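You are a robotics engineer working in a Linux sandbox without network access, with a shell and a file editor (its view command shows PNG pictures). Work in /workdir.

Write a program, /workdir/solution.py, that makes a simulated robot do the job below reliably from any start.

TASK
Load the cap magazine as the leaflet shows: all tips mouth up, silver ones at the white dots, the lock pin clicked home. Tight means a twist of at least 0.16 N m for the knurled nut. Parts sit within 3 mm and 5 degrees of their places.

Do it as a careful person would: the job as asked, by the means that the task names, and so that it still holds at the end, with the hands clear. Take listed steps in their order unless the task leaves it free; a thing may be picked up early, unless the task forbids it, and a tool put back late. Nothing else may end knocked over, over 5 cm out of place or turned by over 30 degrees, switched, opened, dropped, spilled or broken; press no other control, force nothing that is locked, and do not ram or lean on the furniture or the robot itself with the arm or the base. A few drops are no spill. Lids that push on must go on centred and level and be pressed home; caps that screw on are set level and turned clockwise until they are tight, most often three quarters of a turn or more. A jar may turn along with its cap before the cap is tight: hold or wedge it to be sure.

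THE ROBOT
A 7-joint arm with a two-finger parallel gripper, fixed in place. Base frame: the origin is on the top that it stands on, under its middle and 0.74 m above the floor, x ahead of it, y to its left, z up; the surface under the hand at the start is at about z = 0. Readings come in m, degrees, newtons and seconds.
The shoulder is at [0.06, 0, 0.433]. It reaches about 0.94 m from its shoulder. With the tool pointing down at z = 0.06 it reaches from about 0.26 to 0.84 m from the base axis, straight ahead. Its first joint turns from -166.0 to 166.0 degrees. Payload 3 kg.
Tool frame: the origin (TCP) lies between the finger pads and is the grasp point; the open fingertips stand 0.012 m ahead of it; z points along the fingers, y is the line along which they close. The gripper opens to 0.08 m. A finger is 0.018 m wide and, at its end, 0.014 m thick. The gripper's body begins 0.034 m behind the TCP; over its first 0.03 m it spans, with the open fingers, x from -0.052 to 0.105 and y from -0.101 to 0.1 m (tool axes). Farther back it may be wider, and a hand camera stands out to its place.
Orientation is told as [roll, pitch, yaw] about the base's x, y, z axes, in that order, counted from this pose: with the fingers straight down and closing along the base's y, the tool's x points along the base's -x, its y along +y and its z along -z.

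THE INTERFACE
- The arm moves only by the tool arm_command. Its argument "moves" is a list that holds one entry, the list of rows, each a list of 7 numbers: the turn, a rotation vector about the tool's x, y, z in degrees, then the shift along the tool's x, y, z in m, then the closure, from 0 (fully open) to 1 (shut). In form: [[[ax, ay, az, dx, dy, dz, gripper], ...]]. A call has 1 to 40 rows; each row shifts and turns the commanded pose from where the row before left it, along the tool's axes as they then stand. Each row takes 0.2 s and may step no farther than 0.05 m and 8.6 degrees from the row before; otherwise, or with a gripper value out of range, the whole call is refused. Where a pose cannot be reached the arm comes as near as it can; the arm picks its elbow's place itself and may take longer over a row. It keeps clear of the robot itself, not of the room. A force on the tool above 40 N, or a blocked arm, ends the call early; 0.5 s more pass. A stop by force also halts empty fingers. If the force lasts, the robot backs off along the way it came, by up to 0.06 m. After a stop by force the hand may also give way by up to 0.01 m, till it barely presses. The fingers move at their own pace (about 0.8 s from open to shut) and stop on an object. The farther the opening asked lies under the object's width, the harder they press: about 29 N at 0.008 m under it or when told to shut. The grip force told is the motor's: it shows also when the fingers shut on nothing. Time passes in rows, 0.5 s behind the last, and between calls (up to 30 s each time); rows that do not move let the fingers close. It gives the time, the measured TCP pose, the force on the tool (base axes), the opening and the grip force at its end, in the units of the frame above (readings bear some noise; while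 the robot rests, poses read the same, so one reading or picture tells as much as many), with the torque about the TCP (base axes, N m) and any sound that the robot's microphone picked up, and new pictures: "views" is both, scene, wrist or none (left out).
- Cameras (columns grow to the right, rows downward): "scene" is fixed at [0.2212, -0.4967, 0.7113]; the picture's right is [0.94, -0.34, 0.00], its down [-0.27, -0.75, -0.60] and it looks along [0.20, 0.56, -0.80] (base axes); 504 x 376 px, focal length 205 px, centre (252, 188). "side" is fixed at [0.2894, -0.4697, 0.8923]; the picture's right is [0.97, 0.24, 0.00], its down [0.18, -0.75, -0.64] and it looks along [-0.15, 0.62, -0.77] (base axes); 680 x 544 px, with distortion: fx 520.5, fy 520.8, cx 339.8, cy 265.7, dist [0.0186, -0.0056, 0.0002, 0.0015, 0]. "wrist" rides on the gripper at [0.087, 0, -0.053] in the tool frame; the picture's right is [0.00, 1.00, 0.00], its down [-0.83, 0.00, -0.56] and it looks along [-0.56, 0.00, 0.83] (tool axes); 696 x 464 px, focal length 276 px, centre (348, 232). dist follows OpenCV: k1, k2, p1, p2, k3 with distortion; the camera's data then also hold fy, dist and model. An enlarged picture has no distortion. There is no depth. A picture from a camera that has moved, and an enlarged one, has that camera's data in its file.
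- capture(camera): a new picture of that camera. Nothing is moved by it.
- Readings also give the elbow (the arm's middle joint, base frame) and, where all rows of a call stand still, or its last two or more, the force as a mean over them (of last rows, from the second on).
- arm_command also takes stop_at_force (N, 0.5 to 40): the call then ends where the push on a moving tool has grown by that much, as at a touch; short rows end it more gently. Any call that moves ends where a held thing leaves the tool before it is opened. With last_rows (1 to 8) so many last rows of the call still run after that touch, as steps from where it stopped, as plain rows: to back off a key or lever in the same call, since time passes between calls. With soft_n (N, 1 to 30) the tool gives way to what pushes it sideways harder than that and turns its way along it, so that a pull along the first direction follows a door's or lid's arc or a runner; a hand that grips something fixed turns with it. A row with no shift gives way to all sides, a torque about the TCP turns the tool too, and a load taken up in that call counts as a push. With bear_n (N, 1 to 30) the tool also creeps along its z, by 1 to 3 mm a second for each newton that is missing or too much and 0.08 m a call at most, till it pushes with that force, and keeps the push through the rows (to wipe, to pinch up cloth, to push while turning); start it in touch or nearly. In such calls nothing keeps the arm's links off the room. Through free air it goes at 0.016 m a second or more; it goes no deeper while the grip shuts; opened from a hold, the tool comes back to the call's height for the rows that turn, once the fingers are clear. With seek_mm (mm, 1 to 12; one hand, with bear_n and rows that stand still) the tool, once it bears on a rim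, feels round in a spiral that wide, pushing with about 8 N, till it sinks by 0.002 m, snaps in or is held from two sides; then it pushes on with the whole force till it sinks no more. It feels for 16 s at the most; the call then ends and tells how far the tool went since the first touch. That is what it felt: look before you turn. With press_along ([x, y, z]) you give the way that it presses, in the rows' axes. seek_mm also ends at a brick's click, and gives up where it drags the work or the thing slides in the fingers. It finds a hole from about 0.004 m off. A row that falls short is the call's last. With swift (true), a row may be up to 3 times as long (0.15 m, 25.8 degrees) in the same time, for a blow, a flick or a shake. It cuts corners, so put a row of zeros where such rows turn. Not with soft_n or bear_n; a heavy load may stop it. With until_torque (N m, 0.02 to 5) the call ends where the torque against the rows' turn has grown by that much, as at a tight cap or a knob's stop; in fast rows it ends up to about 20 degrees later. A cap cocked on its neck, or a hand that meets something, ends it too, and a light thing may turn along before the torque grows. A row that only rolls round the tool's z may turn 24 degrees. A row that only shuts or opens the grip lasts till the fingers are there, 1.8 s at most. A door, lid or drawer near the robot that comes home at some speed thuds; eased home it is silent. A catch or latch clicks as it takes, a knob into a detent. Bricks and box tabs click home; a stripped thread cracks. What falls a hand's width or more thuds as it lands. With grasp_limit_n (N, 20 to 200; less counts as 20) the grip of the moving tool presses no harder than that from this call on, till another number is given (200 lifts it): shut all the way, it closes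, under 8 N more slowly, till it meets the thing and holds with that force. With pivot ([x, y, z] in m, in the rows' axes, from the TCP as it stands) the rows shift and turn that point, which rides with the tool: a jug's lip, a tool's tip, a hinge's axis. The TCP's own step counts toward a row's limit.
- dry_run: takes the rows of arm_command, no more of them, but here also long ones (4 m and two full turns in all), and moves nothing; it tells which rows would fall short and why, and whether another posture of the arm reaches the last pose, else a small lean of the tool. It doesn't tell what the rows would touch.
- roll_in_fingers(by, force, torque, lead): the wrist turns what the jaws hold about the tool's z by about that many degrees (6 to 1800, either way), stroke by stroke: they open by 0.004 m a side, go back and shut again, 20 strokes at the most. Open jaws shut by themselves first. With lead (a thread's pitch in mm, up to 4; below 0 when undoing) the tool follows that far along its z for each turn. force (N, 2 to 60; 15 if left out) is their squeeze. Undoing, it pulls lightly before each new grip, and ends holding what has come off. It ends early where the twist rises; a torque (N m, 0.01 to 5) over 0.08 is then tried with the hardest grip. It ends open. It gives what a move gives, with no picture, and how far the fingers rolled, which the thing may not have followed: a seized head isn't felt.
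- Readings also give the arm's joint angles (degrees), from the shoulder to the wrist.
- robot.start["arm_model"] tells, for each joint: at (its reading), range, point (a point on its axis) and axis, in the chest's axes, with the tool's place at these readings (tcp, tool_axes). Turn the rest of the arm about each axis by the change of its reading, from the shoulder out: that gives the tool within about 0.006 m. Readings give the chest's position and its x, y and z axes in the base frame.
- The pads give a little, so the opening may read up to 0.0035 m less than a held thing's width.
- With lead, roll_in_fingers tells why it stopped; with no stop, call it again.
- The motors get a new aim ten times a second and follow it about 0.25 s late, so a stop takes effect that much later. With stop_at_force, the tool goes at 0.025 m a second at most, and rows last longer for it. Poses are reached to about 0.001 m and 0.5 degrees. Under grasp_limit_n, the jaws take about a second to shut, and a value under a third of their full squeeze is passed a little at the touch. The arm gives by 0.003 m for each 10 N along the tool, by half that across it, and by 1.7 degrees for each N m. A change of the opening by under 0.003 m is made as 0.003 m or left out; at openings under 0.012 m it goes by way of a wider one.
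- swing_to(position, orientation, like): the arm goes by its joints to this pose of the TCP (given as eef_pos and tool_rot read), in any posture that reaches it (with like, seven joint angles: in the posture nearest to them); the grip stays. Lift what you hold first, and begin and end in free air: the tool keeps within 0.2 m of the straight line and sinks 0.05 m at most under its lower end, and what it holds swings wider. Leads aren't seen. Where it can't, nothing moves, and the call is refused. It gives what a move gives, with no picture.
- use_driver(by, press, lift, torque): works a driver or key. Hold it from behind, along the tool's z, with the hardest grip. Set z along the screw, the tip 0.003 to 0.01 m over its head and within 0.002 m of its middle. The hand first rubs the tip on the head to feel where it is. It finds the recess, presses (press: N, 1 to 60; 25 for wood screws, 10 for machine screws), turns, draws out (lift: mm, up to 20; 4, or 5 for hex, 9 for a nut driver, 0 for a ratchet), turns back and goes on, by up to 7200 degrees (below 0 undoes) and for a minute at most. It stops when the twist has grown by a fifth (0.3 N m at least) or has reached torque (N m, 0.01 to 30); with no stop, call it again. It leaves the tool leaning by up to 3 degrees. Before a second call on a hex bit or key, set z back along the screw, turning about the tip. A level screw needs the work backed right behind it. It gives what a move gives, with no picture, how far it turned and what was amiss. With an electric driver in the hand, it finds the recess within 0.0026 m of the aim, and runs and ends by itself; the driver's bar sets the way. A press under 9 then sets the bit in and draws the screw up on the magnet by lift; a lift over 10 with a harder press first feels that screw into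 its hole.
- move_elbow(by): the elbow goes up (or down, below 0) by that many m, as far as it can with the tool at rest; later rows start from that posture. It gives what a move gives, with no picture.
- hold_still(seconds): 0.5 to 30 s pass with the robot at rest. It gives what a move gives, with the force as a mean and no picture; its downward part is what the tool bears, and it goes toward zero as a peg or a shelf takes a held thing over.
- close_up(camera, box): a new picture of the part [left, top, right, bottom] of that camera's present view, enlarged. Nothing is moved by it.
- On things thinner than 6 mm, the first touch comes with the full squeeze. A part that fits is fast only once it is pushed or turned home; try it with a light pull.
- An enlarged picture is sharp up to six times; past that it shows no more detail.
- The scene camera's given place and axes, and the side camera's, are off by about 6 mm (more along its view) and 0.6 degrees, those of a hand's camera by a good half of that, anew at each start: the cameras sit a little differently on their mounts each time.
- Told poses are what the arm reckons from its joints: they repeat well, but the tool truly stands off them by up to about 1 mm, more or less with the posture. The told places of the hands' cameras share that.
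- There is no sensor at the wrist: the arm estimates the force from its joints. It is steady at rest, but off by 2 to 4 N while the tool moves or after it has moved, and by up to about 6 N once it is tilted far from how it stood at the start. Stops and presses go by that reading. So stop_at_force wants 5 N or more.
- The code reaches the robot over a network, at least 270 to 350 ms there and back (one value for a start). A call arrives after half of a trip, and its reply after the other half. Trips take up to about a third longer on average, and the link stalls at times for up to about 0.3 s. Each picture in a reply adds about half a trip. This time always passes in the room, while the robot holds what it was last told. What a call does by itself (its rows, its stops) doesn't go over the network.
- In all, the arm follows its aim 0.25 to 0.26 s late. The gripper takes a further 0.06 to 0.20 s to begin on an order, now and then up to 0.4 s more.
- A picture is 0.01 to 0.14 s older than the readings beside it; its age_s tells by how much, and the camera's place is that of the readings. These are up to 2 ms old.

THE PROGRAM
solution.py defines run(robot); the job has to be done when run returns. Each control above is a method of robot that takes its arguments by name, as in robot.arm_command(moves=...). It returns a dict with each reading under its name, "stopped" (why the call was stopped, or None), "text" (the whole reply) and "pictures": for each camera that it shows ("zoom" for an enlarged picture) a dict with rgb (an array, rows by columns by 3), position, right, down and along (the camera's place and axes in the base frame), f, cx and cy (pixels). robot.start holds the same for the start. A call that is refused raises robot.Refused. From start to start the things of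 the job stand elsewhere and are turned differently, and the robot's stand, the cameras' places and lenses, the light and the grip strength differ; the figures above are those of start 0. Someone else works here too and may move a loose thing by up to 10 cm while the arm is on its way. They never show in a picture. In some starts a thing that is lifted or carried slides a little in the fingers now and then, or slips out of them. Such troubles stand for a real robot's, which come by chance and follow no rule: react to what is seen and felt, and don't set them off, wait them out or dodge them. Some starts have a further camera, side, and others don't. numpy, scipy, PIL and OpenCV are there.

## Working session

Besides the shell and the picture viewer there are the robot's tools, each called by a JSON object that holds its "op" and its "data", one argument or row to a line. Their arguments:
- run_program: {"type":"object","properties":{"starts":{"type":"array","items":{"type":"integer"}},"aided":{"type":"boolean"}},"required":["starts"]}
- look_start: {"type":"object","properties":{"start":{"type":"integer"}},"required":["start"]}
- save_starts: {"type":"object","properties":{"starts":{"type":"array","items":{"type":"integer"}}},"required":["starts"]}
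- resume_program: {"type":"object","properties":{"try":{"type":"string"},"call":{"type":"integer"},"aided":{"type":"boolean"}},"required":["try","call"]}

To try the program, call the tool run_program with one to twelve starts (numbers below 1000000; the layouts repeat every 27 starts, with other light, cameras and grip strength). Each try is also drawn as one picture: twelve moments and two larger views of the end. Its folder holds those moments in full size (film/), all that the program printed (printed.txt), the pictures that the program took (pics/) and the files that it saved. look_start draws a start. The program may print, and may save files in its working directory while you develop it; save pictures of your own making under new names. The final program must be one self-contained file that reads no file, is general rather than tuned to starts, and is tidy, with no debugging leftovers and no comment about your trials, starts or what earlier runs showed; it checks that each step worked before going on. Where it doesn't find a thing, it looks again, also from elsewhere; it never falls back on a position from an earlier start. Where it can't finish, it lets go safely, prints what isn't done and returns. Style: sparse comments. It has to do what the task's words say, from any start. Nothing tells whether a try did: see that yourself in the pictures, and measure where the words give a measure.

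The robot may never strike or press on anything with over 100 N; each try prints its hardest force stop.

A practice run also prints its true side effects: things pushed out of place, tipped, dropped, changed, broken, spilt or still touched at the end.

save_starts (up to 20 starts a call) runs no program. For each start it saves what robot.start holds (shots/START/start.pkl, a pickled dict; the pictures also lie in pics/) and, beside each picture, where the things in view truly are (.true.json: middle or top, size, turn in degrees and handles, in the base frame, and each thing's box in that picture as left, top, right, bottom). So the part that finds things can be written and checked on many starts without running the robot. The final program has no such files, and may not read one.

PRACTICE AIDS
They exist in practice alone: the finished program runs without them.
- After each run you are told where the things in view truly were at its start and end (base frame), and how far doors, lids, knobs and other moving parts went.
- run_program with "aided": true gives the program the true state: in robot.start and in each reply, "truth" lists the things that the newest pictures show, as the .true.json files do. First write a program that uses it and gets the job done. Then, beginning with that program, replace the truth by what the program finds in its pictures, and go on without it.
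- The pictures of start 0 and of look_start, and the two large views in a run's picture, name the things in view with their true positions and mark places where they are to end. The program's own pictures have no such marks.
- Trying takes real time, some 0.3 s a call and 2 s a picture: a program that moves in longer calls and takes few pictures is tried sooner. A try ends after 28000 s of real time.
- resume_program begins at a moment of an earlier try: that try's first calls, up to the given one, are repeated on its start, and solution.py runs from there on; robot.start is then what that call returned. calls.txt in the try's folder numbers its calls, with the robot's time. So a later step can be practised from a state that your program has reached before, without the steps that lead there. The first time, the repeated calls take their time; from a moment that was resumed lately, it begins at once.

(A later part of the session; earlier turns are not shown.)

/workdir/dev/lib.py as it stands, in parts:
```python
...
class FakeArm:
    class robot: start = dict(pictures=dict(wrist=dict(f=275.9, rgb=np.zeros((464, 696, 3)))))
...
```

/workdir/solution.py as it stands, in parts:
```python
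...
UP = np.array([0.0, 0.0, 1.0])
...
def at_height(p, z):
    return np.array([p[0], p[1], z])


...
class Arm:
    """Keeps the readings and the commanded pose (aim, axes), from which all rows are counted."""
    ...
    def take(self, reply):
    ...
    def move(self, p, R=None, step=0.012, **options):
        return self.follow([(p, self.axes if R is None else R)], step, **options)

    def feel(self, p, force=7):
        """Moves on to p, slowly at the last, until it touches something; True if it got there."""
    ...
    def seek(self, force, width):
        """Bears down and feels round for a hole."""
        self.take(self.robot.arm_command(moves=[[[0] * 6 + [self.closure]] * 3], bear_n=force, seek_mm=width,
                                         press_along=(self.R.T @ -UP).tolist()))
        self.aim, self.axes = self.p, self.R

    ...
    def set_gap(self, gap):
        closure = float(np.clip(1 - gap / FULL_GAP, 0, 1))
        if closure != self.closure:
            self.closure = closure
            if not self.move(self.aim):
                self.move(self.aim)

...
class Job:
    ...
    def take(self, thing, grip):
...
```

{"op": "resume_program", "data": {
  "try": "066_start170",
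  "call": 699,
  "aided": true
}}

```text
start 170: the program ran to its end; ended at 1335 s after 81 calls; force stops 1, the hardest at 40 N; side effects: none; picture: runs/068_start170/film.png
truly, at the start (base frame, m): pocket wheel middle [0.116, 0.371, 0.013], turned -36.0 degrees; copper tip middle [0.09, 0.506, 0.012], turned 175.0 degrees; copper tip middle [0.17, 0.491, 0.012], turned -105.0 degrees; copper tip middle [0.274, 0.496, 0.016], turned -93.0 degrees; copper tip middle [0.138, 0.622, 0.012], turned -138.0 degrees; copper tip middle [0.314, 0.494, 0.016], turned -93.0 degrees; copper tip middle [0.316, 0.534, 0.016], turned -93.0 degrees; silver tip middle [0.276, -0.176, 0.012], turned -86.0 degrees; silver tip middle [0.376, -0.182, 0.012], turned 31.0 degrees; silver tip middle [0.372, -0.087, 0.012], turned -79.0 degrees; drum cover middle [0.218, 0.008, 0.009], turned -159.0 degrees; knurled nut middle [0.395, 0.515, 0.008], turned 53.0 degrees; lock pin middle [0.408, 0.12, 0.008], turned -126.0 degrees; copper tip block middle [0.275, 0.516, 0.008], turned -93.0 degrees
truly, at the end (base frame, m): pocket wheel middle [0.275, 0.2, 0.039], turned -91.0 degrees; copper tip middle [0.237, 0.173, 0.038], turned -175.0 degrees; copper tip middle [0.261, 0.245, 0.038], turned 56.0 degrees; copper tip middle [0.323, 0.2, 0.038], turned 177.0 degrees; copper tip middle [0.26, 0.156, 0.038], turned -48.0 degrees; copper tip middle [0.313, 0.172, 0.038], turned 39.0 degrees; copper tip middle [0.238, 0.229, 0.038], turned 34.0 degrees; silver tip middle [0.29, 0.245, 0.038], turned -67.0 degrees; silver tip middle [0.228, 0.2, 0.038], turned -42.0 degrees; silver tip middle [0.29, 0.155, 0.038], turned -160.0 degrees; silver tip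 middle [0.314, 0.228, 0.038], turned -20.0 degrees; drum cover middle [0.275, 0.186, 0.06], turned -90.0 degrees; knurled nut middle [0.275, 0.2, 0.077], turned -59.0 degrees; lock pin middle [0.275, 0.12, 0.062], turned -7.0 degrees; pin block middle [0.36, 0.03, 0.011], turned -90.0 degrees; coated tip block middle [0.275, -0.13, 0.008], turned -92.0 degrees
'centre': [0.275, 0.12, 0.059], 'size': [0.016, 0.016, 0.039], 'yaw': -8.0, 'tilt': 2, 'foot_top_z': [0.04, 0.079]}]
down 71.6 [282.6 119.4  72.3] [-0.7, 1.6, 5.8] []
down 70.9 [282.6 119.4  72.3] [-0.7, 1.5, 5.9] []
down 70.2 [282.7 119.4  72.3] [-1.2, 1.7, 10.0] []
down 69.5 [282.7 119.3  72.1] [-1.6, 1.6, 13.5] []
down 68.8 [282.7 119.3  72.1] [-1.6, 1.5, 13.6] []
down 68.1 [282.5 119.5  69.8] [-0.7, 1.6, 8.2] []
down 67.4 [282.5 119.5  69.6] [-0.7, 1.8, 8.9] []
down 66.7 [282.5 119.4  69.5] [-1.5, 1.8, 13.6] []
down 66.0 [282.6 119.4  69.4] [-2.2, 2.0, 18.0] []
down 65.3 [282.6 119.4  69.4] [-2.2, 1.8, 18.0] []
down 64.6 [282.6 119.4  69.4] [-2.8, 1.8, 22.2] []
down 63.9 [282.6 119.3  69.4] [-3.5, 1.9, 26.3] []
down 63.2 [282.6 119.3  69.4] [-3.4, 1.8, 26.3] []
down 62.5 [282.6 119.3  69.3] [-3.9, 1.9, 30.6] []
down 61.8 [282.7 119.3  69.3] [-4.5, 1.9, 34.7] []
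down 61.1 [282.7 119.3  69.3] [-4.8, 1.9, 34.7] []
down 69.6 [282.6 119.2  69.6] [-0.4, 1.7, 2.9] []
down 68.9 [282.7 119.2  69.5] [-0.6, 1.7, 5.7] []
down 68.2 [282.7 119.1  69.5] [-1.2, 1.9, 8.8] []
down 67.5 [282.7 119.2  69.4] [-1.1, 1.9, 9.4] []
down 66.8 [282.8 119.1  69.4] [-1.7, 2.0, 13.8] []
down 66.1 [282.8 119.1  69.3] [-2.2, 1.8, 17.9] []
down 65.4 [282.8 119.1  69.3] [-2.2, 1.8, 17.9] []
down 64.7 [282.8 119.1  69.3] [-2.8, 1.9, 22.1] []
   pin [{'name': 'lock pin', 'centre': [0.275, 0.12, 0.056], 'size': [0.016, 0.016, 0.039], 'yaw': -7.0, 'tilt': 2, 'foot_top_z': [0.037, 0.076]}]
up 65.7 [282.8 119.1  69.3] [-2.3, 1.8, 18.0] []
up 66.7 [282.8 119.1  69.3] [-1.9, 1.7, 13.9] []
up 67.7 [282.7 119.1  69.3] [-1.4, 1.9, 10.0] []
up 68.7 [282.7 119.1  69.4] [-0.9, 1.6, 5.9] []
up 69.7 [282.7 119.1  69.4] [-0.2, 1.6, 1.6] []
up 70.7 [282.6 119.1  69.4] [1.0, 1.5, -3.2] []
   pin [{'name': 'lock pin', 'centre': [0.275, 0.12, 0.056], 'size': [0.016, 0.016, 0.039], 'yaw': -7.0, 'tilt': 1, 'foot_top_z': [0.037, 0.076]}]
up 71.7 [282.5 119.1  70. ] [1.7, 1.8, -5.8] []
up 72.7 [282.6 118.8  70.5] [2.0, 1.5, -5.7] []
up 73.7 [282.6 119.   71.5] [2.1, 1.4, -5.9] []
up 74.7 [282.6 118.9  74.1] [0.1, 1.5, 1.5] []
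up 75.7 [282.7 119.1  74.6] [0.7, 1.5, -0.1] []
   pin [{'name': 'lock pin', 'centre': [0.275, 0.12, 0.062], 'size': [0.016, 0.016, 0.039], 'yaw': -7.0, 'tilt': 1, 'foot_top_z': [0.042, 0.081]}]
open 75.7 [282.7 119.1  74.9] [0.1, 2.0, 1.1] []
   pin [{'name': 'lock pin', 'centre': [0.275, 0.12, 0.062], 'size': [0.016, 0.016, 0.039], 'yaw': -7.0, 'tilt': 1, 'foot_top_z': [0.043, 0.082]}]
```

```bash
cd /workdir && cat src/*.py > solution.py; head -c 1500 runs/068_start170/printed.txt; echo; cat src/h_plan.py
```

```text
start 83.5 [284.4 119.9  83.5] [-0.5, 0.9, 1.2] []
   pin [{'name': 'lock pin', 'centre': [0.278, 0.121, 0.07], 'size': [0.016, 0.016, 0.039], 'yaw': -9.0, 'tilt': 1, 'foot_top_z': [0.05, 0.09]}]
seek 72.3 [282.6 119.4  72.3] [-0.1, 1.7, 2.2] []
   pin [{'name': 'lock pin', 'centre': [0.275, 0.12, 0.059], 'size': [0.016, 0.016, 0.039], 'yaw': -8.0, 'tilt': 2, 'foot_top_z': [0.04, 0.079]}]
down 71.6 [282.6 119.4  72.3] [-0.7, 1.6, 5.8] []
down 70.9 [282.6 119.4  72.3] [-0.7, 1.5, 5.9] []
down 70.2 [282.7 119.4  72.3] [-1.2, 1.7, 10.0] []
down 69.5 [282.7 119.3  72.1] [-1.6, 1.6, 13.5] []
down 68.8 [282.7 119.3  72.1] [-1.6, 1.5, 13.6] []
down 68.1 [282.5 119.5  69.8] [-0.7, 1.6, 8.2] []
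down 67.4 [282.5 119.5  69.6] [-0.7, 1.8, 8.9] []
down 66.7 [282.5 119.4  69.5] [-1.5, 1.8, 13.6] []
down 66.0 [282.6 119.4  69.4] [-2.2, 2.0, 18.0] []
down 65.3 [282.6 119.4  69.4] [-2.2, 1.8, 18.0] []
down 64.6 [282.6 119.4  69.4] [-2.8, 1.8, 22.2] []
down 63.9 [282.6 119.3  69.4] [-3.5, 1.9, 26.3] []
down 63.2 [282.6 119.3  69.4] [-3.4, 1.8, 26.3] []
down 62.5 [282.6 119.3  69.3] [-3.9, 1.9, 30.6] []
down 61.8 [282.7 119.3  69.3] [-4.5, 1.9, 34.7] []
down 61.1 [282.7 119.3  69.3] [-4.8, 1.9, 34.7] []
down 69.6 [282.6 119.2  69.6] [-0.4, 1.7, 2.9] []
down 68.9 [282.7 119.2  69.5] [-0.6, 1.7, 5.7] []
down 68.2 [282.7 119.1  69.5] [-1.2, 1.9, 8.8] []
down 67.5 [282.7 119.2  69.4] [-1.1, 1.9, 9.4] []
down 66.8 [282.8 119.1  69.4] [-1.7, 2.0, 13.8] []
down 66.1 [282.8 119.1  69.3] [-2.2, 1.8, 17.
# ---------------------------------------------------------------- choosing poses

WAYS_OUT = [0.035 * UP, 0.02 * UP] + [0.06 * h + z * UP for z in (0.035, 0.005) for h in heading(np.arange(0, 360, 45))]


class Approach:
    """A working pose of the tool; it is reached from posture by way of hover and above."""

    def __init__(self, p, R, gap, above, hover, posture, cost):
        self.p, self.R, self.gap, self.above, self.hover, self.posture, self.cost = p, R, gap, above, hover, posture, cost


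def approaches(solids, near, p, R, costs, gap, rise=0.0, load=None, margin=0.004):
    """The tool poses at which hand and arm keep clear, best first. load: the points of what is held there."""
    fingers = finger_points(gap)
    heights = np.linspace(0, rise, 4 if rise else 1)
    finger_room = np.min([clearance(place_points(fingers, p + h * UP, R), solids, beneath=False) for h in heights], 0)
    hand_room = np.min([clearance(place_points(HAND, p + h * UP, R), solids) for h in heights]
                       + [clearance(place_points(CAMERA_BODY, p, R), STAND) - 0.009], 0)
    costs = costs + 5000 * np.maximum(0.007 - finger_room, 0) + 1500 * np.maximum(0.018 - hand_room, 0)
    queue = [(costs[i], i, None) for i in np.nonzero((finger_room > 0.3 * margin) & (hand_room > margin))[0]]
    heapq.heapify(queue)
    while queue:
        cost, i, found = heapq.heappop(queue)
        if found is None:
            q, effort = best_posture(p[i], R[i], solids, near)
            if q is not None:
                heapq.heappush(queue, (cost + effort, i, q))
        elif isinstance(found, Approach):
            yield found
        else:
            above, way, posture = p[i] + rise * UP, 0 * UP, found
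            if rise:
                way, posture = way_out(solids, found, above, R[i], np.vstack([fingers, HAND]), None if load is None else load + rise * UP)
            if posture is not None:
                cost += 200 * length(way[:2])
                heapq.heappush(queue, (cost, i, Approach(p[i], R[i], gap, above, above + way, posture, cost)))


def way_out(solids, q, p, R, points, load):
    points = place_points(points, p, R)
    if load is not None:
        points = np.vstack([points, load])
    at_first = clearance(points[None], solids)[0]
    ends = np.array(WAYS_OUT)[:, None]
    room = np.min([clearance(points + share * ends, solids) + 0.008 * (1 - share) for share in (0.25, 0.5, 0.75, 1)], 0)
    ease = np.minimum(np.minimum(room, 0.012), clearance(points + ends, STAND) / 3)
    for k in np.argsort(-ease, kind='stable')[:4]:
        if room[k] > max(min(at_first - 0.001, 0.008), 0.002):
            posture = best_posture(p + WAYS_OUT[k], R, solids, q, 0.6)[0]
            if posture is not None and abs(posture - q).max() < 45:
                return WAYS_OUT[k], posture
    return 0 * UP, None


def viewpoints(target, distance, yaw):
    """Tool poses that see the target in the middle of the part of the picture that the fingers leave free."""
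    options = list(itertools.product(leans(12, 24, 36), range(-180, 180, 20)))
    R = np.array([L @ attitude(yaw + offset, 22) for L, offset in options])
    p = np.array([target + distance * L[:, 2] for L, _ in options]) - R @ CAMERA_AT
    return p, R, np.array([angle_between(L[:, 2], UP) + 0.4 * abs(offset) for L, offset in options])


def view_room(eyes, target, solids):
    """How far the line of sight from each eye keeps from the solids."""
    return clearance(target + (eyes - target)[:, None] * np.linspace(0.2, 1, 25)[:, None], solids)


# Heights along a thing's axis: where the pads go when it stands and when it lies, and the top that lies under them.
GRIPS = {WHEEL: (0.02, 0, 0.0132), COVER: (0.012, 0, 0.004), NUT: (0.0142, 0.011, 0), SILVER: (0.0235, 0.019, 0),
         COPPER: (0.0235, 0.019, 0), PIN: (0.0125, 0.0125, 0), **dict.fromkeys(BLOCKS, (0.009, 0, 0))}
WIDTHS = {WHEEL: 0.03, COVER: 0.03, NUT: 0.03, SILVER: 0.016, COPPER: 0.016, PIN: 0.016,
          LONG_BLOCK: 0.072, SQUARE_BLOCK: 0.073, PIN_BLOCK: 0.04}


def finger_depth(R):
    """How far the fingers reach below the tool's origin."""
    return -(R[..., 2, :] @ finger_points(0.016).T).min(-1)


def by_its_ends(held):
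    return abs(held.R[1, 2]) > 0.7


def grip_width(held):
    return np.ptp(held.kind.corners[:, 2]) if by_its_ends(held) else WIDTHS[held.kind]


def gripped(thing, p, R):
    """The thing in the tool's axes, once the pads have drawn it to the middle and turned it square."""
    held = thing.seen_from(p, R)
    axis = held.R[:, 2]
    level = held.kind.corners[:, 2]
    pivot = held.p + axis * ((level.min() + level.max()) / 2 if by_its_ends(held) else (PAD - held.p) @ axis)
    squared = swivel(axis, axis * ([0, 1, 0] if by_its_ends(held) else [1, 0, 1]))
    axes = squared @ held.R
    if not held.kind.period:
        x = UP if by_its_ends(held) else np.cross([0, 1, 0], axes[:, 2])
        axes = np.stack([x, np.cross(axes[:, 2], x), axes[:, 2]], 1)
    return Thing(held.kind, pivot * [1, 0, 1] + squared @ (held.p - pivot), axes)


def serves(held):
    """The nut has to be held level; the pin as it was taken, and so that the camera sees its shaft."""
    if held.kind is NUT:
        return angle_between(held.R[:, 2], -UP) < 8
    return not by_its_ends(held) and (held.kind is not PIN or (end_on(held) < 0.6 and not held.slid))


def least_pitch(held):
    """How near to upright the hand can turn a held thing close over the table."""
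    return angle_between(attitude(0, np.arange(-30, 49, 6)) @ held.R[:, 2], UP).min()


def combinations(*choices):
    return np.reshape(np.meshgrid(*choices), (len(choices), -1))


class Planner:
    def __init__(self, arm, room):
        self.arm, self.room, self.refused = arm, room, []

    def dislike(self, p, R):
        return sum((length(p - at) < 0.03) * (30 * (off < 18) + 1000 * (off < 3))
                   for at, axes in self.refused for off in [rotation_between(R, axes)])

    def grips(self, thing):
        """The ways to grip a thing, best first; closer quarters are tried when the roomy ones have run out."""
        def by_cost(*streams):
            return heapq.merge(*streams, key=lambda grip: grip.cost)

        any_tilt = np.arange(-38, 62, 3)
        if thing.kind in BLOCKS:
            roomy, close = self.standing_grips(thing, thing.yaw + np.arange(90, 450, thing.kind.period), any_tilt), ()
        elif abs(thing.R[2, 2]) > 0.5:
            roomy = self.standing_grips(thing, np.arange(0, 360, 10), (0, 12, -12, 24, -24, -29, 35, -33, 42, 47, 51, 55, 58))
            close = (self.standing_grips(thing, np.arange(yaw, yaw + 40, 5), any_tilt, True) for yaw in range(0, 360, 40))
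        else:
            tilts = 0, 15, -15, 28, -28, 36, 41, 46, 51
            roomy = by_cost(*(self.lying_grips(thing, ends, tilts, (0, 0.005, -0.005)) for ends in (False, True)))
            close = (self.lying_grips(thing, ends, any_tilt, aside, True)
                     for ends in (False, True) for aside in (0, 0.005, -0.005, 0.009, -0.009))
        yield from itertools.takewhile(lambda grip: grip.cost < 1000, roomy)
        yield from by_cost(*close)

    def standing_grips(self, thing, yaws, tilts, close=False):
        level, _, deck = GRIPS[thing.kind]
        side = np.sign(thing.R[2, 2])
        axis = side * thing.R[:, 2]
        yaw, tilt, higher = combinations(yaws, tilts, (0, 1))
        R = attitude(yaw, tilt)
        level = (level if side > 0 else -0.004) + higher * 0.0001 * abs(tilt)
        if deck:
            level = np.maximum(level, side * deck + 0.002 + finger_depth(R) + R[:, 2] @ PAD)
        R = swivel(UP, axis) @ R
        costs = 1.2 * abs(tilt) + 10 * (tilt != 0) + 15 * higher + 150 * abs(R[:, 2, 1])
        return self.pinches(thing, thing.p + level[:, None] * axis, R, costs, WIDTHS[thing.kind], close)

    def lying_grips(self, thing, by_ends, tilts, asides, close=False):
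        axis, ends = thing.R[:, 2], thing.kind.corners[:, 2]
        skews = np.arange(-56, 57, 8) if close and by_ends else (0, 7, -7, 14, -14, 24, -24)
        side, skew, tilt, aside = combinations((0, 180), skews, tilts, asides)
        yaw = bearing(axis) + side + skew + 90 * by_ends
        level, width = ((ends.min() + ends.max()) / 2, np.ptp(ends)) if by_ends else (GRIPS[thing.kind][1], WIDTHS[thing.kind])
        costs = 1.5 * np.minimum(abs(tilt), 2 * abs(tilt - 46)) + 3 * abs(skew) + 6000 * abs(aside) + 90 * by_ends
        return self.pinches(thing, thing.p + level * axis + aside[:, None] * heading(yaw), attitude(yaw, tilt), costs, width, close)

    def pinches(self, thing, pads, R, costs, width, close):
        """In close quarters the margins shrink, and a lying thing may be taken by its upper part and lifted less."""
        play, margin = (0.0075, 0.002) if close else (0.014, 0.004)
        p, rise = pads - R @ PAD, 0.03
        floor = self.room.floor(thing.middle, thing.middle[2] + 0.004, thing)
        p[:, 2] = np.maximum(p[:, 2], floor + 0.002 + finger_depth(R))
        if close and abs(thing.R[2, 2]) < 0.5:
            higher = np.clip(floor + margin + 0.0005 - p[:, 2] - (R[:, 2] @ HAND.T).min(1), 0, 0.007)
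            p, rise, costs = p + higher[:, None] * UP, 0.018, costs + 10000 * higher
        return approaches(self.room.solids(thing), self.arm.q, p, R, costs + self.dislike(p, R) + 100 * close,
                          min(width + play, FULL_GAP), rise, np.vstack([s.corners for s in thing.solids]), margin)

    def grip_without(self, part, gone, instead=()):
        """The best grip on a part if some things were gone, or None."""
        loose = self.room.loose
        self.room.loose = [t for t in loose if t not in gone] + list(instead)
        grip = next(self.grips(part), None)
        self.room.loose = loose
        return grip

    def nudges(self, block, part):
        """The short slides of a block that let the hand get at a part, best first: (grip, shift)."""
        group = [t for t in self.room.loose if t is block or t.in_a_hole and apart(t.p, block.p) < 0.05]
        body = place_points(shell(1000 * block.kind.corners.min(0) + 2 * UP, 1000 * block.kind.corners.max(0), 8), block.p, block.R)
        others, grips, found = self.room.solids(*group), list(itertools.islice(self.grips(block), 12)), []
        for shift in 0.04 * heading(np.arange(0, 360, 30)):
            grip = next((g for g in grips if any(approaches(others, g.posture, g.p + [shift], g.R[None], np.zeros(1), g.gap, 0.03))), None)
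            if grip and clearance(body + [[shift]], others, beneath=False)[0] > 0.004:
                freed = self.grip_without(part, group, [t.moved(shift, UPRIGHT) for t in group])
                found += [(grip.cost + freed.cost, grip, shift)] if freed else []
        return [f[1:] for f in sorted(found, key=lambda f: f[0])]

    def rolls(self, tip):
        """The straight ways along which a tip could roll to where the hand gets at it, best first."""
        across = unit(tip.p * [1, 1, 0] if abs(tip.R[2, 2]) > 0.5 else np.cross(tip.R[:, 2], UP))
        gone, found = [tip, *self.room.all(COVER)], []
        for side in (1, -1):
            for shift in np.outer(side * np.arange(0.02, 0.2, 0.02), across):
                moved = tip.moved(shift, UPRIGHT)
                if clearance(moved.solids[0].corners[None], self.room.solids(*gone), beneath=False)[0] < 0:
                    break
                grip = self.grip_without(moved, gone)
                if grip and grip.cost < 250:
                    found.append(shift + 0.01 * side * across)
                    break
        return sorted(found, key=length)

    def stroke(self, cover, tip, shift):
        """How to lay the held cover on a tip so that drawing it rolls the tip as far as may be: (approach, shift of the tip)."""
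        solids, top = self.room.solids(tip, *self.room.all(COVER)), at_height(tip.middle, tip.solids[0].high[2] - 0.0015)
        tilt, rim = np.degrees(np.arctan2(cover.R[0, 2], -cover.R[2, 2])), place_points(COVER_RIM, cover.p, cover.R)
        for gain in np.minimum([0.04, 0.025, 0.015, 0.008, 0.004, 0.002], length(shift))[:, None] * unit(shift):
            offsets = grid(0 * UP, 0.06, 0.003)
            offsets = offsets[length(offsets + gain) < 0.061]
            yaw, k = combinations(bearing(top) + np.arange(-30, 31, 15), range(len(offsets)))
            R, offsets = attitude(yaw, tilt - 4), offsets[k.astype(int)]
            lever = (offsets * heading(yaw)).sum(1)
            p = top + offsets + np.outer(np.tan(np.radians(4)) * lever, UP) - R @ cover.p
            room = np.min([clearance(place_points(points, p + share * gain, R), near) - margin for share in (0, 1, 2)
                           for points, near, margin in ((rim, solids, 0), (HAND, solids, 0.002), (CAMERA_BODY, STAND, 0.012))], 0)
            ok = (room > 0.002) & (np.minimum(lever, lever + heading(yaw) @ gain) > 0.02)
            costs = 1000 * length(offsets + gain / 2) + abs(yaw - bearing(top)) - 5000 * np.minimum(room, 0.008)
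            for way in approaches(solids, self.arm.q, p[ok], R[ok], costs[ok], 0.038, 0.01) if ok.any() else ():
                return way, gain
        return None, 0 * UP

    def tool_for(self, held, goal, spins):
        """The tool poses that put a held thing at its goal, and by how much the fingers keep it above that."""
        R = goal.R @ turn(2, spins) @ held.R.T
        p = goal.p - R @ held.p
        short = 0 * spins
        if held.kind.shape is TIP or goal.p[2] < WHEEL_SEAT - 0.001:
            floor = self.room.floor(goal.middle, goal.middle[2] + 0.004)
            short = np.maximum(floor + (0.003 if floor else 0.0012) + finger_depth(R) - p[:, 2], 0)
        return p + short[:, None] * UP, R, short

    def puts(self, held, goal, near):
        """The ways to bring a held thing to its goal, best first."""
        p, R, short = self.tool_for(held, goal, np.zeros(1) if held.kind.period else np.arange(0, 360, 10))
        on_shaft = apart(goal.p, self.room.drum.p) < 0.01
        rise = STUD_TOP + 0.008 - goal.p[2] if on_shaft else 0.036
        load = np.vstack([s.corners for s in goal.solids])
        ok = short < short.min() + 0.002
        return approaches(self.room.solids(), near, p[ok], R[ok], self.dislike(p[ok], R[ok]) + 2000 * short[ok],
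                          grip_width(held) + 0.008, rise, load)

    def transfer(self, thing, goal):
        """The best grip with which a thing can be brought to its goal in one go: (cost, grip)."""
        best, known = (np.inf, None), {}
        for grip in itertools.islice(self.grips(thing), 150):
            if grip.cost > best[0] - 8:
                break
            held = gripped(thing, grip.p, grip.R)
            key = tuple(held.R.round(2).ravel())
            if key not in known:
                known[key] = next(self.puts(held, goal, grip.posture), None) if serves(held) else None
            if known[key]:
                best = min(best, (grip.cost + known[key].cost + 60 * max(end_on(held) - 0.6, 0), grip), key=lambda b: b[0])
        return best

    def righting(self, thing):
        """A grip with which a thing can be laid from its head onto its side, or stood upright; None if there is no good one."""
        wanted = max(angle_between(thing.R[:, 2], UP) - 72, 18)
        grips = itertools.takewhile(lambda grip: grip.cost < 220, self.grips(thing))
        return next((grip for grip in grips if least_pitch(gripped(thing, grip.p, grip.R)) < wanted), None)

    def free_spots(self, kind):
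        """Free places on the table within easy reach, the nearest first."""
        spots = grid(at_height(self.room.drum.p, 0), 0.5, 0.025)
        inside = np.array([cv2.pointPolygonTest(self.room.table, (x, y), True) for x, y, _ in spots.tolist()])
        spots = spots[(inside > 0.1) & (abs(apart(spots, SHOULDER) - 0.5) < 0.2)]
        solids = [s for s in self.room.solids() if s is not TABLE]
        room = np.min([clearance((spots + z * UP)[:, None], solids, cap=0.2) for z in (0.003, 0.08)], 0) - kind.extent
        cost = apart(spots, self.arm.p) + abs(apart(spots, SHOULDER) - 0.47) + 8 * np.maximum(0.1 - room, 0)
        chosen = []
        for k in np.argsort(cost):
            if room[k] > 0.02 and all(apart(spots[k], c) > 0.08 for c in chosen):
                chosen.append(spots[k])
        return chosen[:8]

    def parking(self, held, rests, goal):
        """Where to put a held thing down, if possible so that it can be brought to the goal from there: (thing, put)."""
        options = (Thing(held.kind, spot + height * UP, turn(2, yaw) @ axes)
                   for spot in self.free_spots(held.kind) for axes, height in rests
                   for yaw in (range(0, 360, 20) if held.kind.period or axes is not UPRIGHT else (0,)))
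        best = (np.inf, None, None)
        for tried, thing in enumerate(options):
            put = next(self.puts(held, thing, self.arm.q), None)
            if put and put.cost < best[0]:
                onward = min(self.transfer(thing, goal)[0], 400) if goal else 0
                best = min(best, (put.cost + onward, thing, put), key=lambda b: b[0])
            if best[0] < 70 + 3 * tried:
                break
        return best[1:]
```

```bash
cd /workdir && cat src/g_sight.py
```

```text
# ---------------------------------------------------------------- finding things

SURE = 0.48
OFFSET_SPREAD = np.array([0.004, 0.004, 0.006, 0.006, 0.006, 0.006])
LEAFLET_FACE = np.array([[0.21, 0, 0], [0, 0.1565, 0.265]])
ALL_WAYS = np.vstack([turn(2, np.linspace(0, 360, round(1 + 19 * np.sin(np.radians(pitch))), endpoint=False)) @ turn(1, pitch)
                      for pitch in range(0, 181, 18)])


def end_on(held):
    """1 if the camera looks along a held thing's axis, 0 if it looks across it."""
    return abs(unit(PAD - CAMERA_AT) @ held.R[:, 2])


class Sight:
    def __init__(self, arm, room):
        self.arm, self.room, self.camera = arm, room, Camera(arm.robot.start['pictures']['wrist'])

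    def picture(self, p=None, radius=None):
        """A new picture, enlarged to that radius round p if one is given."""
        arm, camera = self.arm, self.camera
        if p is None:
            return Picture(arm.robot.capture(camera='wrist')['pictures']['wrist'], camera, arm.gap)
        d = ((p - arm.p) @ arm.R - camera.at) @ camera.axes - camera.offset[:3]
        focal = camera.f / max(d[2], 0.02)
        half = camera.size / 2 * np.clip(2 * radius * focal / camera.size[1], 1 / 6, 1)
        middle = np.clip(d[:2] * focal + camera.size / 2, half, camera.size - half)
        box = [int(round(x)) for x in (*middle - half, *middle + half)]
        return Picture(arm.robot.close_up(camera='wrist', box=box)['pictures']['zoom'], camera, arm.gap)

    def fit(self, picture, kind, around, reach, axes=UPRIGHT, height=0.0, play=180):
        """The best pose near a place, with the origin at that height and these axes turned about the vertical: (quality, thing)."""
        step = np.clip(max(kind.radius / 12, reach / 12), 0.001, 0.004)
        period = kind.period if abs(axes[2, 2]) > 0.99 else 360
        span, pace = min(period / 2, play), min(np.degrees(1.4 * step / kind.extent), 8)
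        turns = turn(2, np.arange(-(span // pace), span // pace + 1) * pace) @ axes
        centres = grid(at_height(around, height + (axes @ kind.middle)[2]), reach, step)
        _, p, R = match(picture, kind.shape, centres, turns, step, kind.middle)
        freedom = PLANAR if period else SLIDING
        _, p, R = refine([picture], kind.shape, p, R, freedom, (1.3 * step, 0.7 * step))
        if kind is WHEEL and span > 18:
            _, p, R = match(picture, kind.shape, p[None], R @ turn(2, POCKETS - 18), 0.001)
        quality, p, R = refine([picture], kind.shape, p, R, freedom, (0.001, 0.0007))
        return quality, Thing(kind, p, R)

    def tint(self, picture, thing):
        """Its middling brightness, its warmth where it is warmest and its middling greenness."""
        mask = np.zeros(picture.rgb.shape[:2], np.uint8)
        body = thing.solids[0].corners
        picture.paint(mask, 0.8 * body + 0.2 * body.mean(0), 1)
        shown = mask * picture.clear > 0
        return np.diag(np.percentile(picture.colours[shown], (50, 75, 50), 0)) if shown.any() else np.full(3, np.nan)

    def metal(self, picture, tip):
        """Silver looks warmer near the drum, whose orange it mirrors."""
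        limit = np.interp(apart(tip.p, self.room.drum.p), (0.06, 0.13), (1.1, 0.78))
        return COPPER if self.tint(picture, tip)[1] > limit else SILVER

    def named(self, picture, thing):
        """Whether its colour suits its kind; a tip gets the kind of its metal."""
        bright, warm, green = self.tint(picture, thing)
        if thing.kind.shape is TIP:
            thing.kind = self.metal(picture, thing)
            return green > -0.35 if thing.kind is COPPER else bright > -0.9
        if thing.kind is PIN:
            return warm > 0.75 and green < -0.3
        return warm < 0.75 and (bright > -0.4 if thing.kind is COVER else bright < 0)

    def find_drum(self, picture):
        cell = 0.003
        g = np.arange(-0.6, 0.6, cell)
        places = at_height(picture.eye, 0.032) + np.stack([*np.meshgrid(g, g), np.zeros((len(g), len(g)))], -1)
        warm = picture.sample((picture.colours[..., 1] > 0.75).astype(np.float32), picture.project(places))
        r = length(np.stack(np.meshgrid(*[np.arange(-32, 33) * cell] * 2), -1))
        inside, outside = r < 0.064, (r > 0.08) & (r < 0.096)
        score = cv2.filter2D(warm, -1, inside / inside.sum() - outside / outside.sum())
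        for _ in range(3):
            spot = places.reshape(-1, 3)[score.argmax()]
            quality, drum = self.fit(self.picture(spot, 0.14), DRUM, spot, 0.018)
            if quality > 0.42:
                return drum
            score[apart(places, spot) < 0.06] = -1
        return None

    def find_wall(self, picture):
        """The wall stands along the table's edge behind the drum."""
        normals = heading(self.room.drum.yaw + 90 + np.arange(-15, 15.1, 0.5))
        depth = picture.ground(picture.table.astype(float), 0.0) @ normals.T
        edge = np.percentile(depth, 99.5, 0)
        inside = ((picture.table > 4) & (picture.table < picture.size - 4)).all(1)
        k = ((abs(depth[inside] - edge) < 0.005).sum(0) - 2 * abs(np.arange(len(normals)) - 30)).argmax()
        return slab(1, 2, 0, 2, (edge[k] + 1, 0)).placed(0 * UP, turn(2, bearing(normals[k])))

    def find_leaflet(self, picture):
        """The pose at which its face covers paper, and has the table round it: (score, thing)."""
        bright, warm, _ = np.moveaxis(picture.colours, 2, 0)
        paper = np.where((bright > 0) & (warm > 0.3), 1.0, np.where(picture.odd, -0.2, -1.0))
        rim = [(x, 0) for x in np.linspace(-1, 1, 15)] + [(x, y) for x in (-1, 1) for y in np.linspace(0.05, 1, 10)]
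        inward = np.array([(-x * (abs(x) == 1) / 0.21, (y == 0) / 0.308) for x, y in rim])
        drum = self.room.drum
        best = (-1, drum.p + 0.2 * drum.R[:, 1], drum.yaw)
        for reach, step, span, pace in ((0.4, 0.012, 48, 4), (0.018, 0.003, 5, 1)):
            field = cv2.GaussianBlur((paper * picture.clear).astype(np.float32), (0, 0), 0.4 * step * picture.scale(drum.p))
            places, found = grid(best[1], reach, step), []
            for yaw in best[2] + np.arange(-span, span + 1, pace):
                inner, outer = (picture.sample(field, picture.project(
                    places[:, None] + (rim + side * (0.003 + 0.7 * step) * inward) @ LEAFLET_FACE @ turn(2, yaw).T)) for side in (1, -1))
                score = np.minimum(inner, -outer).clip(0).mean(1) + 0.3 * inner.mean(1)
                found.append((score.max(), places[score.argmax()], yaw))
            best = max(found, key=lambda f: f[0])
        return best[0], Thing(LEAFLET, best[1], turn(2, best[2]))

    def calibrate(self, views):
        """Fits the camera's offset and the drum's pose to views (picture, tool p, tool R); gives how many served."""
        drum, camera = self.room.drum, self.camera
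        camera.at = np.mean([(picture.told_at - p) @ R for picture, p, R in views], 0)
        camera.axes = Rotation.from_matrix([R.T @ picture.told_axes for picture, _, R in views]).mean().as_matrix()
        marks = np.vstack([0.066 * heading(np.arange(0, 360, 60)) + 0.032 * UP, [POST_AT, 0, 0.05]])

        def misses(x):
            camera.offset = x[:6] * OFFSET_SPREAD
            drum.p, drum.R = start + x[6:8] @ (0.03 * np.eye(3)[:2]), turn(2, yaw + 4 * x[8])
            return np.concatenate([(picture.project(drum.p + marks @ drum.R.T) - uv).ravel() / picture.scale(drum.p) / spread
                                   for picture, uv, spread in sightings] + [x])

        start, yaw, x = drum.p, drum.yaw, np.zeros(9)
        for search in (0.02, 0.004):
            sightings = []
            for picture, _, _ in views:
                p, R = max((match(picture, DRUM.shape, grid(drum.p + dz * UP, search, 0.002), [drum.R], 0.002)
                            for dz in np.linspace(-0.6, 0.6, 7) * search), key=lambda found: found[0])[1:]
                quality, p, R = refine([picture], DRUM.shape, p, R, ANY_WAY, (0.004, 0.003, 0.002, 0.001, 0.0007))
                if quality > 0.5:
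                    sightings.append((picture, picture.project(p + marks @ R.T), 0.0004 + 0.002 * length(picture.eye - p)))
            x = least_squares(misses, x, loss='soft_l1', f_scale=2).x
            misses(x)
        return len(sightings)

    def scan(self):
        """Adds the things on the table that are in view and not yet known."""
        picture, room = self.picture(), self.room
        unknown = cv2.fillConvexPoly(np.zeros_like(picture.odd), cv2.convexHull(picture.table), 1) & (picture.clear > 0)
        unknown = cv2.erode(unknown, np.ones((7, 7), np.uint8)) & picture.odd
        for outline in cv2.findContours(unknown, cv2.RETR_LIST, cv2.CHAIN_APPROX_SIMPLE)[0]:
            if cv2.contourArea(outline) < np.pi * (0.013 * picture.f / picture.eye[2]) ** 2:
                cv2.drawContours(unknown, [outline], 0, 1, -1)

        def explain(solids, margin):
            mask = np.zeros_like(unknown)
            for s in solids:
                picture.paint(mask, s.corners, 1)
            unknown[cv2.dilate(mask, cv2.getStructuringElement(cv2.MORPH_ELLIPSE, (2 * margin + 1,) * 2)) > 0] = 0

        explain(STAND + [s for t in room.fixed for s in t.solids], 4)
        explain([s for t in room.loose if t.kind is not CLUTTER for s in t.solids], 3)
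        cell = 0.0015
        g = np.arange(-0.45, 0.45, cell)
        places = at_height(picture.eye, 0.012) + np.stack([*np.meshgrid(g, g), np.zeros((len(g), len(g)))], -1)
        pixels = picture.project(places)
        near = (apart(places, picture.eye) < 0.9 * picture.eye[2]) & (apart(places, SHOULDER) < 0.95)
        for block in room.all(LONG_BLOCK, SQUARE_BLOCK):
            self.scan_block(block)
        for _ in range(45):
            depth = cv2.distanceTransform(picture.sample(unknown, pixels) * near, cv2.DIST_L2, 5) * cell
            spot, radius = places.reshape(-1, 3)[depth.argmax()], depth.max()
            if radius < 0.0035:
                break
            thing = self.identify(spot, radius)
            if thing:
                self.add(thing)
                explain(thing.solids + (self.scan_block(thing) if thing.kind.name in HOLES else []), 3)
            elif 0.006 < radius < 0.03 and clearance(spot[None, None], room.solids(), beneath=False)[0] > 0.015:
                room.loose.append(Thing(CLUTTER, at_height(spot, 0), UPRIGHT))
            explain([column(0.8 * radius if thing else 1.3 * radius, 0.011, 0.013, spot)], 1)

    def knows(self, thing):
        marks = np.array([thing.kind.middle, MOUTH_AT * UP])
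        return any(length(place_points(marks, t.p, t.R) - place_points(marks, thing.p, thing.R)).min() < 0.012
                   for t in self.room.loose + self.room.fixed if t.kind.shape is thing.kind.shape)

    def add(self, thing):
        """Enters a thing unless it is known already; what was only roughly known there gives way to it."""
        room, leaflet = self.room, self.room.seated(LEAFLET)
        if self.knows(thing):
            return
        room.loose = [t for t in room.loose if t.kind is not CLUTTER or apart(t.p, thing.middle) > thing.kind.extent + 0.012]
        room.loose.append(thing)
        if leaflet:
            x, y, _ = (thing.middle - leaflet.p) @ leaflet.R
            if abs(x) < 0.2 and abs(y) < 0.011:
                leaflet.p = leaflet.p + (y + 0.011) * leaflet.R[:, 1]

    def identify(self, spot, radius):
        """The thing on the table that makes a patch of that radius, or None."""
        picture = self.picture(spot, 1.8 * radius + 0.025)
        kinds = [k for k in (WHEEL, SILVER, COVER, NUT, PIN, *BLOCKS)
                 if (0.012 if k is COVER else 0.4 * k.radius) < radius < 1.6 * k.radius + 0.005
                 and (k.shape is TIP or not any(t.kind is k for t in self.room.loose + self.room.fixed))]
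        found = []
        for kind in kinds:
            reach = 0.012 + 0.4 * abs(kind.radius - radius) + 0.02 * (kind is LONG_BLOCK)
            for rest in kind.rests:
                quality, thing = self.fit(picture, kind, spot, reach, *rest)
                if quality > SURE and self.named(picture, thing):
                    found.append((quality + 2 * min(kind.extent, 0.07) + 0.1 * (rest is kind.rests[0]), thing))
        return max(found, key=lambda f: f[0])[1] if found else None

    def locate(self, pictures, kind, around, reach):
        """A thing that may lie any way and on anything, from pictures taken from several sides; None if there is none."""
        room = self.room
        solids = [s for t in room.fixed + room.loose if t.kind not in (CLUTTER, LEAFLET) for s in t.solids
                  if s.distance(at_height(around, s.high[2])[None])[0] < reach]
        top = max([0] + [s.high[2] for s in solids])
        step, turns = 0.002, ALL_WAYS
        if kind.period:
            _, level = max((self.fit(pictures[0], kind, around, reach, UPRIGHT, z) for z in np.arange(0, top + 0.02, 0.012)),
                           key=lambda f: f[0])
            step, turns, solids = 0.003, np.vstack([leans(7, 14, 21) @ turn(2, yaw) @ level.R for yaw in (-3, 0, 3)]), []
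            around, reach = level.middle, 0.015
        places = np.vstack([grid(at_height(around, z), reach, step) for z in np.arange(0.004, top + 0.028, step)])
        places = places[clearance(places[:, None], solids) > 0.002]
        scores, axes = match_in_space(pictures, kind, places, turns, step)
        found = []
        for _ in range(4):
            k = scores.argmax()
            near, starts = length(places - places[k]) < 0.007, [(places[k], axes[k])]
            if not kind.period:
                second, crosswise = match_in_space(pictures, kind, places[near], turns[abs(turns[:, :, 2] @ axes[k][:, 2]) < 0.8], step)
                starts.append((places[near][second.argmax()], crosswise[second.argmax()]))
                starts += [(middle, R @ turn(1, 180)) for middle, R in starts]
            for middle, R in starts:
                _, p, R = refine(pictures, kind.shape, middle - R @ kind.middle, R, ANY_WAY, (1.6 * step, step, 0.0015, 0.001))
                quality = np.mean([refine([picture], kind.shape, p, R, SLIDING, (0.001, 0.0007))[0] for picture in pictures])
                thing, lowest = Thing(kind, p, R), p[2] + (kind.corners @ R[2]).min()
                possible = lowest > -0.004 and clearance(thing.middle[None, None], solids)[0] > 0.005 - 0.008 * abs(R[2, 2])
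                fresh = not self.knows(thing) and room.misses_at(thing.middle, 0.006) < 2
                if quality > 0.55 and possible and fresh and self.named(pictures[0], thing):
                    found.append((quality, thing))
            scores[near] = -1
        return self.rested(pictures[0], max(found, key=lambda f: f[0])[1]) if found else None

    def rested(self, picture, thing):
        """The thing measured anew as lying flat on the top under it, if it nearly does."""
        floor, axis = self.room.floor(thing.middle, thing.middle[2] + 0.001), thing.R[:, 2]
        for axes, height in thing.kind.rests:
            flat = swivel(axis, UP if axes is UPRIGHT else axis * [1, 1, 0])
            if rotation_between(flat, UPRIGHT) < (2.5 if thing.kind.period else 7) and abs(thing.p[2] - floor - height) < 0.004:
                return self.fit(picture, thing.kind, thing.middle, 0.004, flat @ thing.R, floor + height, 4)[1]
        return thing

    def scan_block(self, block):
        """Adds the tips that stand in a block and gives their solids."""
        if apart(block.p, self.arm.p + self.arm.R @ CAMERA_AT) > 0.3:
            return []
        picture, solids = self.picture(block.middle, 0.075), []
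        for hole in HOLES[block.kind.name]:
            tip = self.tip_at(picture, block.p + block.R @ np.array([*hole, 4]) / 1000)
            if tip:
                self.add(tip)
                solids += tip.solids
        return solids

    def tip_at(self, picture, p):
        """The tip that stands in a dark hole at p, if there is one; its rim is brighter than what lies round it."""
        quality, tip = self.fit(picture, SUNK_TIP, p, 0.003, UPRIGHT, p[2])
        circles = tip.p + MOUTH_AT * UP + np.multiply.outer([0.007, 0.0095], heading(np.arange(0, 360, 10)))
        rim, around = np.median(picture.sample(picture.colours, picture.project(circles)), 1)
        if quality > SURE and rim[0] > around[0] - 0.2 and rim[1] < 2:
            return Thing(self.metal(picture, tip), tip.p, tip.R)
        return None

    def confirm(self, thing):
        """The thing as it is seen from close by, or None if it is not about there."""
        picture = self.picture(thing.middle, thing.kind.extent + 0.016)
        quality, seen = self.fit(picture, thing.kind, thing.middle, 0.009, thing.R, thing.p[2], 12)
        sure = quality > (0.4 if thing.kind is NUT else SURE)
        return seen if sure and self.named(picture, seen) and seen.kind is thing.kind else None

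    def seated(self, goal):
        """The thing that is seen at its goal in the magazine, or None."""
        if goal.kind is NUT:
            return None if self.nut_height(goal.p) is None else goal
        picture = self.picture(goal.middle, goal.kind.extent + 0.016)
        if goal.kind.shape is TIP:
            return self.tip_at(picture, goal.p)
        kind = SUNK_PIN if goal.kind is PIN else goal.kind
        _, seen = self.fit(picture, kind, goal.middle, 0.004, goal.R, goal.p[2], 12)
        quality, p, _ = refine([picture], kind.shape, seen.p, seen.R, LEVEL if kind.period else SHIFTING, (0.0015, 0.001, 0.0007))
        return Thing(goal.kind, at_height(seen.p, goal.p[2]), seen.R) if quality > 0.55 and length(p - goal.p) < 0.004 else None

    def nut_height(self, seat):
        """How far the nut stands above its seat on the stud, or None if it is not there."""
        picture = self.picture(seat + 0.014 * UP, 0.04)
        _, p, R = match(picture, NUT.shape, seat + np.outer(np.arange(-0.003, 0.014, 0.0005), UP), [UPRIGHT], 0.001)
        quality, p, R = refine([picture], NUT.shape, p, R, SHIFTING * [0.1, 0.1, 1, 0, 0, 0], (0.0015, 0.001, 0.0007))
        there = p[2] > seat[2] - 0.008 and quality > (0.35 if self.named(picture, Thing(NUT, p, R)) else 0.55)
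        return p[2] - seat[2] if there else None

    def drift(self, thing):
        """How far a part of the magazine appears from its place in this posture; notes how it has turned in its play."""
        kind = thing.kind
        picture = self.picture(thing.middle, kind.extent + 0.01)
        _, seen = self.fit(picture, kind, thing.middle, 0.004, self.room.drum.R, thing.p[2], 0 if kind is DRUM else 12)
        quality, p, R = refine([picture], kind.shape, seen.p, seen.R, LEVEL, (0.002, 0.0015, 0.001, 0.0007))
        if quality < SURE or apart(p, thing.p) > 0.003 or length(p - thing.p) > 0.006:
            return 0 * UP
        if kind is not DRUM and quality > 0.55:
            thing.R = R
        return np.clip(p - thing.p, -0.0015, 0.0015)

    def hold(self, held):
        """How a thing sits in the fingers now (in the tool's axes), or None if it can't be made out."""
        kind, arm = held.kind, self.arm
        picture = self.picture(arm.p + arm.R @ held.middle, 1.3 * kind.extent + 0.012)
        expected = held.moved(picture.tool_p, picture.tool_R)
        x, y, z = picture.tool_R.T
        ray = picture.tool_R @ unit(PAD - CAMERA_AT)
        freedom = ANY_WAY if kind.period else np.array([[*0.002 * z, 0, 0, 0], [*0.00015 * ray, 0, 0, 0], [*0.0003 * y, 0, 0, 0],
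                                                        [0, 0, 0, *0.03 * y]])
        pivot = (PAD - held.p) @ held.R
        pitches = np.arange(-10, 11) * 1.5 if kind.period else np.arange(-10, 11) * 4 if end_on(held) < 0.9 else [0]
        turns = [spin(np.radians(pitch) * y) @ expected.R @ turn(2, yaw)
                 for pitch in pitches for yaw in ((-6, -3, 0, 3, 6) if kind.period else (0,))]
        places = grid(picture.tool_p + picture.tool_R @ PAD, 0.011, 0.001, np.array([x * bool(kind.period), z]))
        found = []
        for bonus, (p, R) in ((0.04, (expected.p, expected.R)), (0, match(picture, kind.shape, places, turns, 0.0012, pivot)[1:])):
            quality, p, R = refine([picture], kind.shape, p, R, freedom, (0.002, 0.0012, 0.0008, 0.0006))
            found.append((quality + bonus, Thing(kind, p, R)))
        quality, seen = max(found, key=lambda f: f[0])
        return seen.seen_from(picture.tool_p, picture.tool_R) if quality > 0.4 else None
```

```bash
cd /workdir && grep -n "PAD\b" src/b_robot.py | head; sed -n '/def finger_points/,/^$/p' src/b_robot.py; grep -n "PIN" src/f_kinds.py src/e_shapes.py; cat > tmp/probe.py <<'E'

def run(robot):
    arm = Arm(robot)
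    arm.closure = 1.0
    def log(tag):
        t = arm.text; o = robot.hold_still(seconds=0.5); arm.take(o)
        print(tag, round(arm.aim[2]*1000,1), round(arm.p[2]*1000,1), o['wrist_force'][2], [l for l in (t+'\n'+o['text']).splitlines() if 'heard' in l])
    def true():
        o = robot.capture(camera='scene')
        print('   pin', [(t['centre'], t['tilt'], t['foot_top_z']) for t in o['truth'] if t['name'] == 'lock pin'])
    if arm.p[2] > 0.078:
        arm.seek(12, 3); log('seek'); true()
    arm.move(arm.aim - 0.012 * UP, step=0.002, stop_at_force=20); log('push'); true()
    arm.move(at_height(arm.aim, arm.p[2] + 0.001))
    arm.set_gap(0.025)
    arm.move(arm.aim + 0.03 * UP); true()
    arm.set_gap(0)
    arm.feel(arm.aim - 0.02 * UP); log('touch'); true()
    for k in range(14):
        arm.move(arm.aim - 0.0007 * UP); log('down')
        if arm.clicked: break
    true()
    arm.move(arm.aim + 0.02 * UP); log('up'); true()
E
cat src/*.py tmp/probe.py > solution.py
```

```text
8:PAD = np.array([0, 0, 0.0036])
def finger_points(gap):
    finger = FINGER + [0, gap / 2, 0]
    return np.vstack([finger, finger * [1, -1, 1]])

src/f_kinds.py:6:WHEEL_SEAT, COVER_SEAT, NUT_SEAT, PIN_SEAT, SHOULDER_TOP, STUD_TOP = 0.026, 0.051, 0.069, 0.055, 0.068, 0.0812
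src/f_kinds.py:49:PIN = Kind('pin', Shape(ring(8, 0, 20, face=-1), ring(6.4, 19, 14), ring(1.6, -20, 6, face=-1),
src/f_kinds.py:53:SUNK_PIN = Kind('pin', Shape(ring(8, 0, 20, face=-1), ring(6.4, 19, 14), profile=[((8, 1), (8, 16.5), 8), ((8, 17), (6.4, 19), 1)]),
src/f_kinds.py:61:PIN_BLOCK = Kind('pin block', Shape(rectangle(20, 20, 21, 10, 5), holes(3.6, 21, 10, [(0, 0)])),
src/f_kinds.py:67:BLOCKS = LONG_BLOCK, SQUARE_BLOCK, PIN_BLOCK
src/f_kinds.py:68:WANTED = {WHEEL: 1, SILVER: 4, COPPER: 6, COVER: 1, NUT: 1, PIN: 1}
```

{"op": "resume_program", "data": {
  "try": "066_start170",
  "call": 699,
  "aided": true
}}

```text
start 170: the program ran to its end; ended at 1268 s after 21 calls; force stops 0; side effects: none; picture: runs/069_start170/film.png
truly, at the start (base frame, m): pocket wheel middle [0.116, 0.371, 0.013], turned -36.0 degrees; copper tip middle [0.09, 0.506, 0.012], turned 175.0 degrees; copper tip middle [0.17, 0.491, 0.012], turned -105.0 degrees; copper tip middle [0.274, 0.496, 0.016], turned -93.0 degrees; copper tip middle [0.138, 0.622, 0.012], turned -138.0 degrees; copper tip middle [0.314, 0.494, 0.016], turned -93.0 degrees; copper tip middle [0.316, 0.534, 0.016], turned -93.0 degrees; silver tip middle [0.276, -0.176, 0.012], turned -86.0 degrees; silver tip middle [0.376, -0.182, 0.012], turned 31.0 degrees; silver tip middle [0.372, -0.087, 0.012], turned -79.0 degrees; drum cover middle [0.218, 0.008, 0.009], turned -159.0 degrees; knurled nut middle [0.395, 0.515, 0.008], turned 53.0 degrees; lock pin middle [0.408, 0.12, 0.008], turned -126.0 degrees; copper tip block middle [0.275, 0.516, 0.008], turned -93.0 degrees
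truly, at the end (base frame, m): pocket wheel middle [0.275, 0.2, 0.039], turned -91.0 degrees; copper tip middle [0.237, 0.173, 0.038], turned -175.0 degrees; copper tip middle [0.261, 0.245, 0.038], turned 56.0 degrees; copper tip middle [0.323, 0.2, 0.038], turned 177.0 degrees; copper tip middle [0.26, 0.156, 0.038], turned -48.0 degrees; copper tip middle [0.313, 0.172, 0.038], turned 39.0 degrees; copper tip middle [0.238, 0.229, 0.038], turned 34.0 degrees; silver tip middle [0.29, 0.245, 0.038], turned -67.0 degrees; silver tip middle [0.228, 0.2, 0.038], turned -42.0 degrees; silver tip middle [0.29, 0.155, 0.038], turned -160.0 degrees; silver tip middle [0.314, 0.228, 0.038], turned -20.0 degrees; drum cover middle [0.275, 0.186, 0.06], turned -90.0 degrees; knurled nut middle [0.275, 0.2, 0.077], turned -59.0 degrees; lock pin middle [0.275, 0.12, 0.054], turned -9.0 degrees; pin block middle [0.36, 0.03, 0.011], turned -90.0 degrees; coated tip block middle [0.275, -0.13, 0.008], turned -92.0 degrees
seek 69.5 69.5 0.3 []
   pin [([0.275, 0.12, 0.057], 1, [0.037, 0.076])]
push 69.5 69.5 0.6 []
   pin [([0.275, 0.12, 0.057], 0, [0.037, 0.076])]
   pin [([0.275, 0.12, 0.057], 0, [0.037, 0.076])]
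touch 88.8 88.8 0.8 []
   pin [([0.275, 0.12, 0.054], 0, [0.035, 0.074])]
down 88.1 88.8 4.3 []
   pin [([0.275, 0.12, 0.054], 0, [0.035, 0.074])]
up 108.1 107.2 -0.7 []
   pin [([0.275, 0.12, 0.054], 0, [0.035, 0.074])]
```

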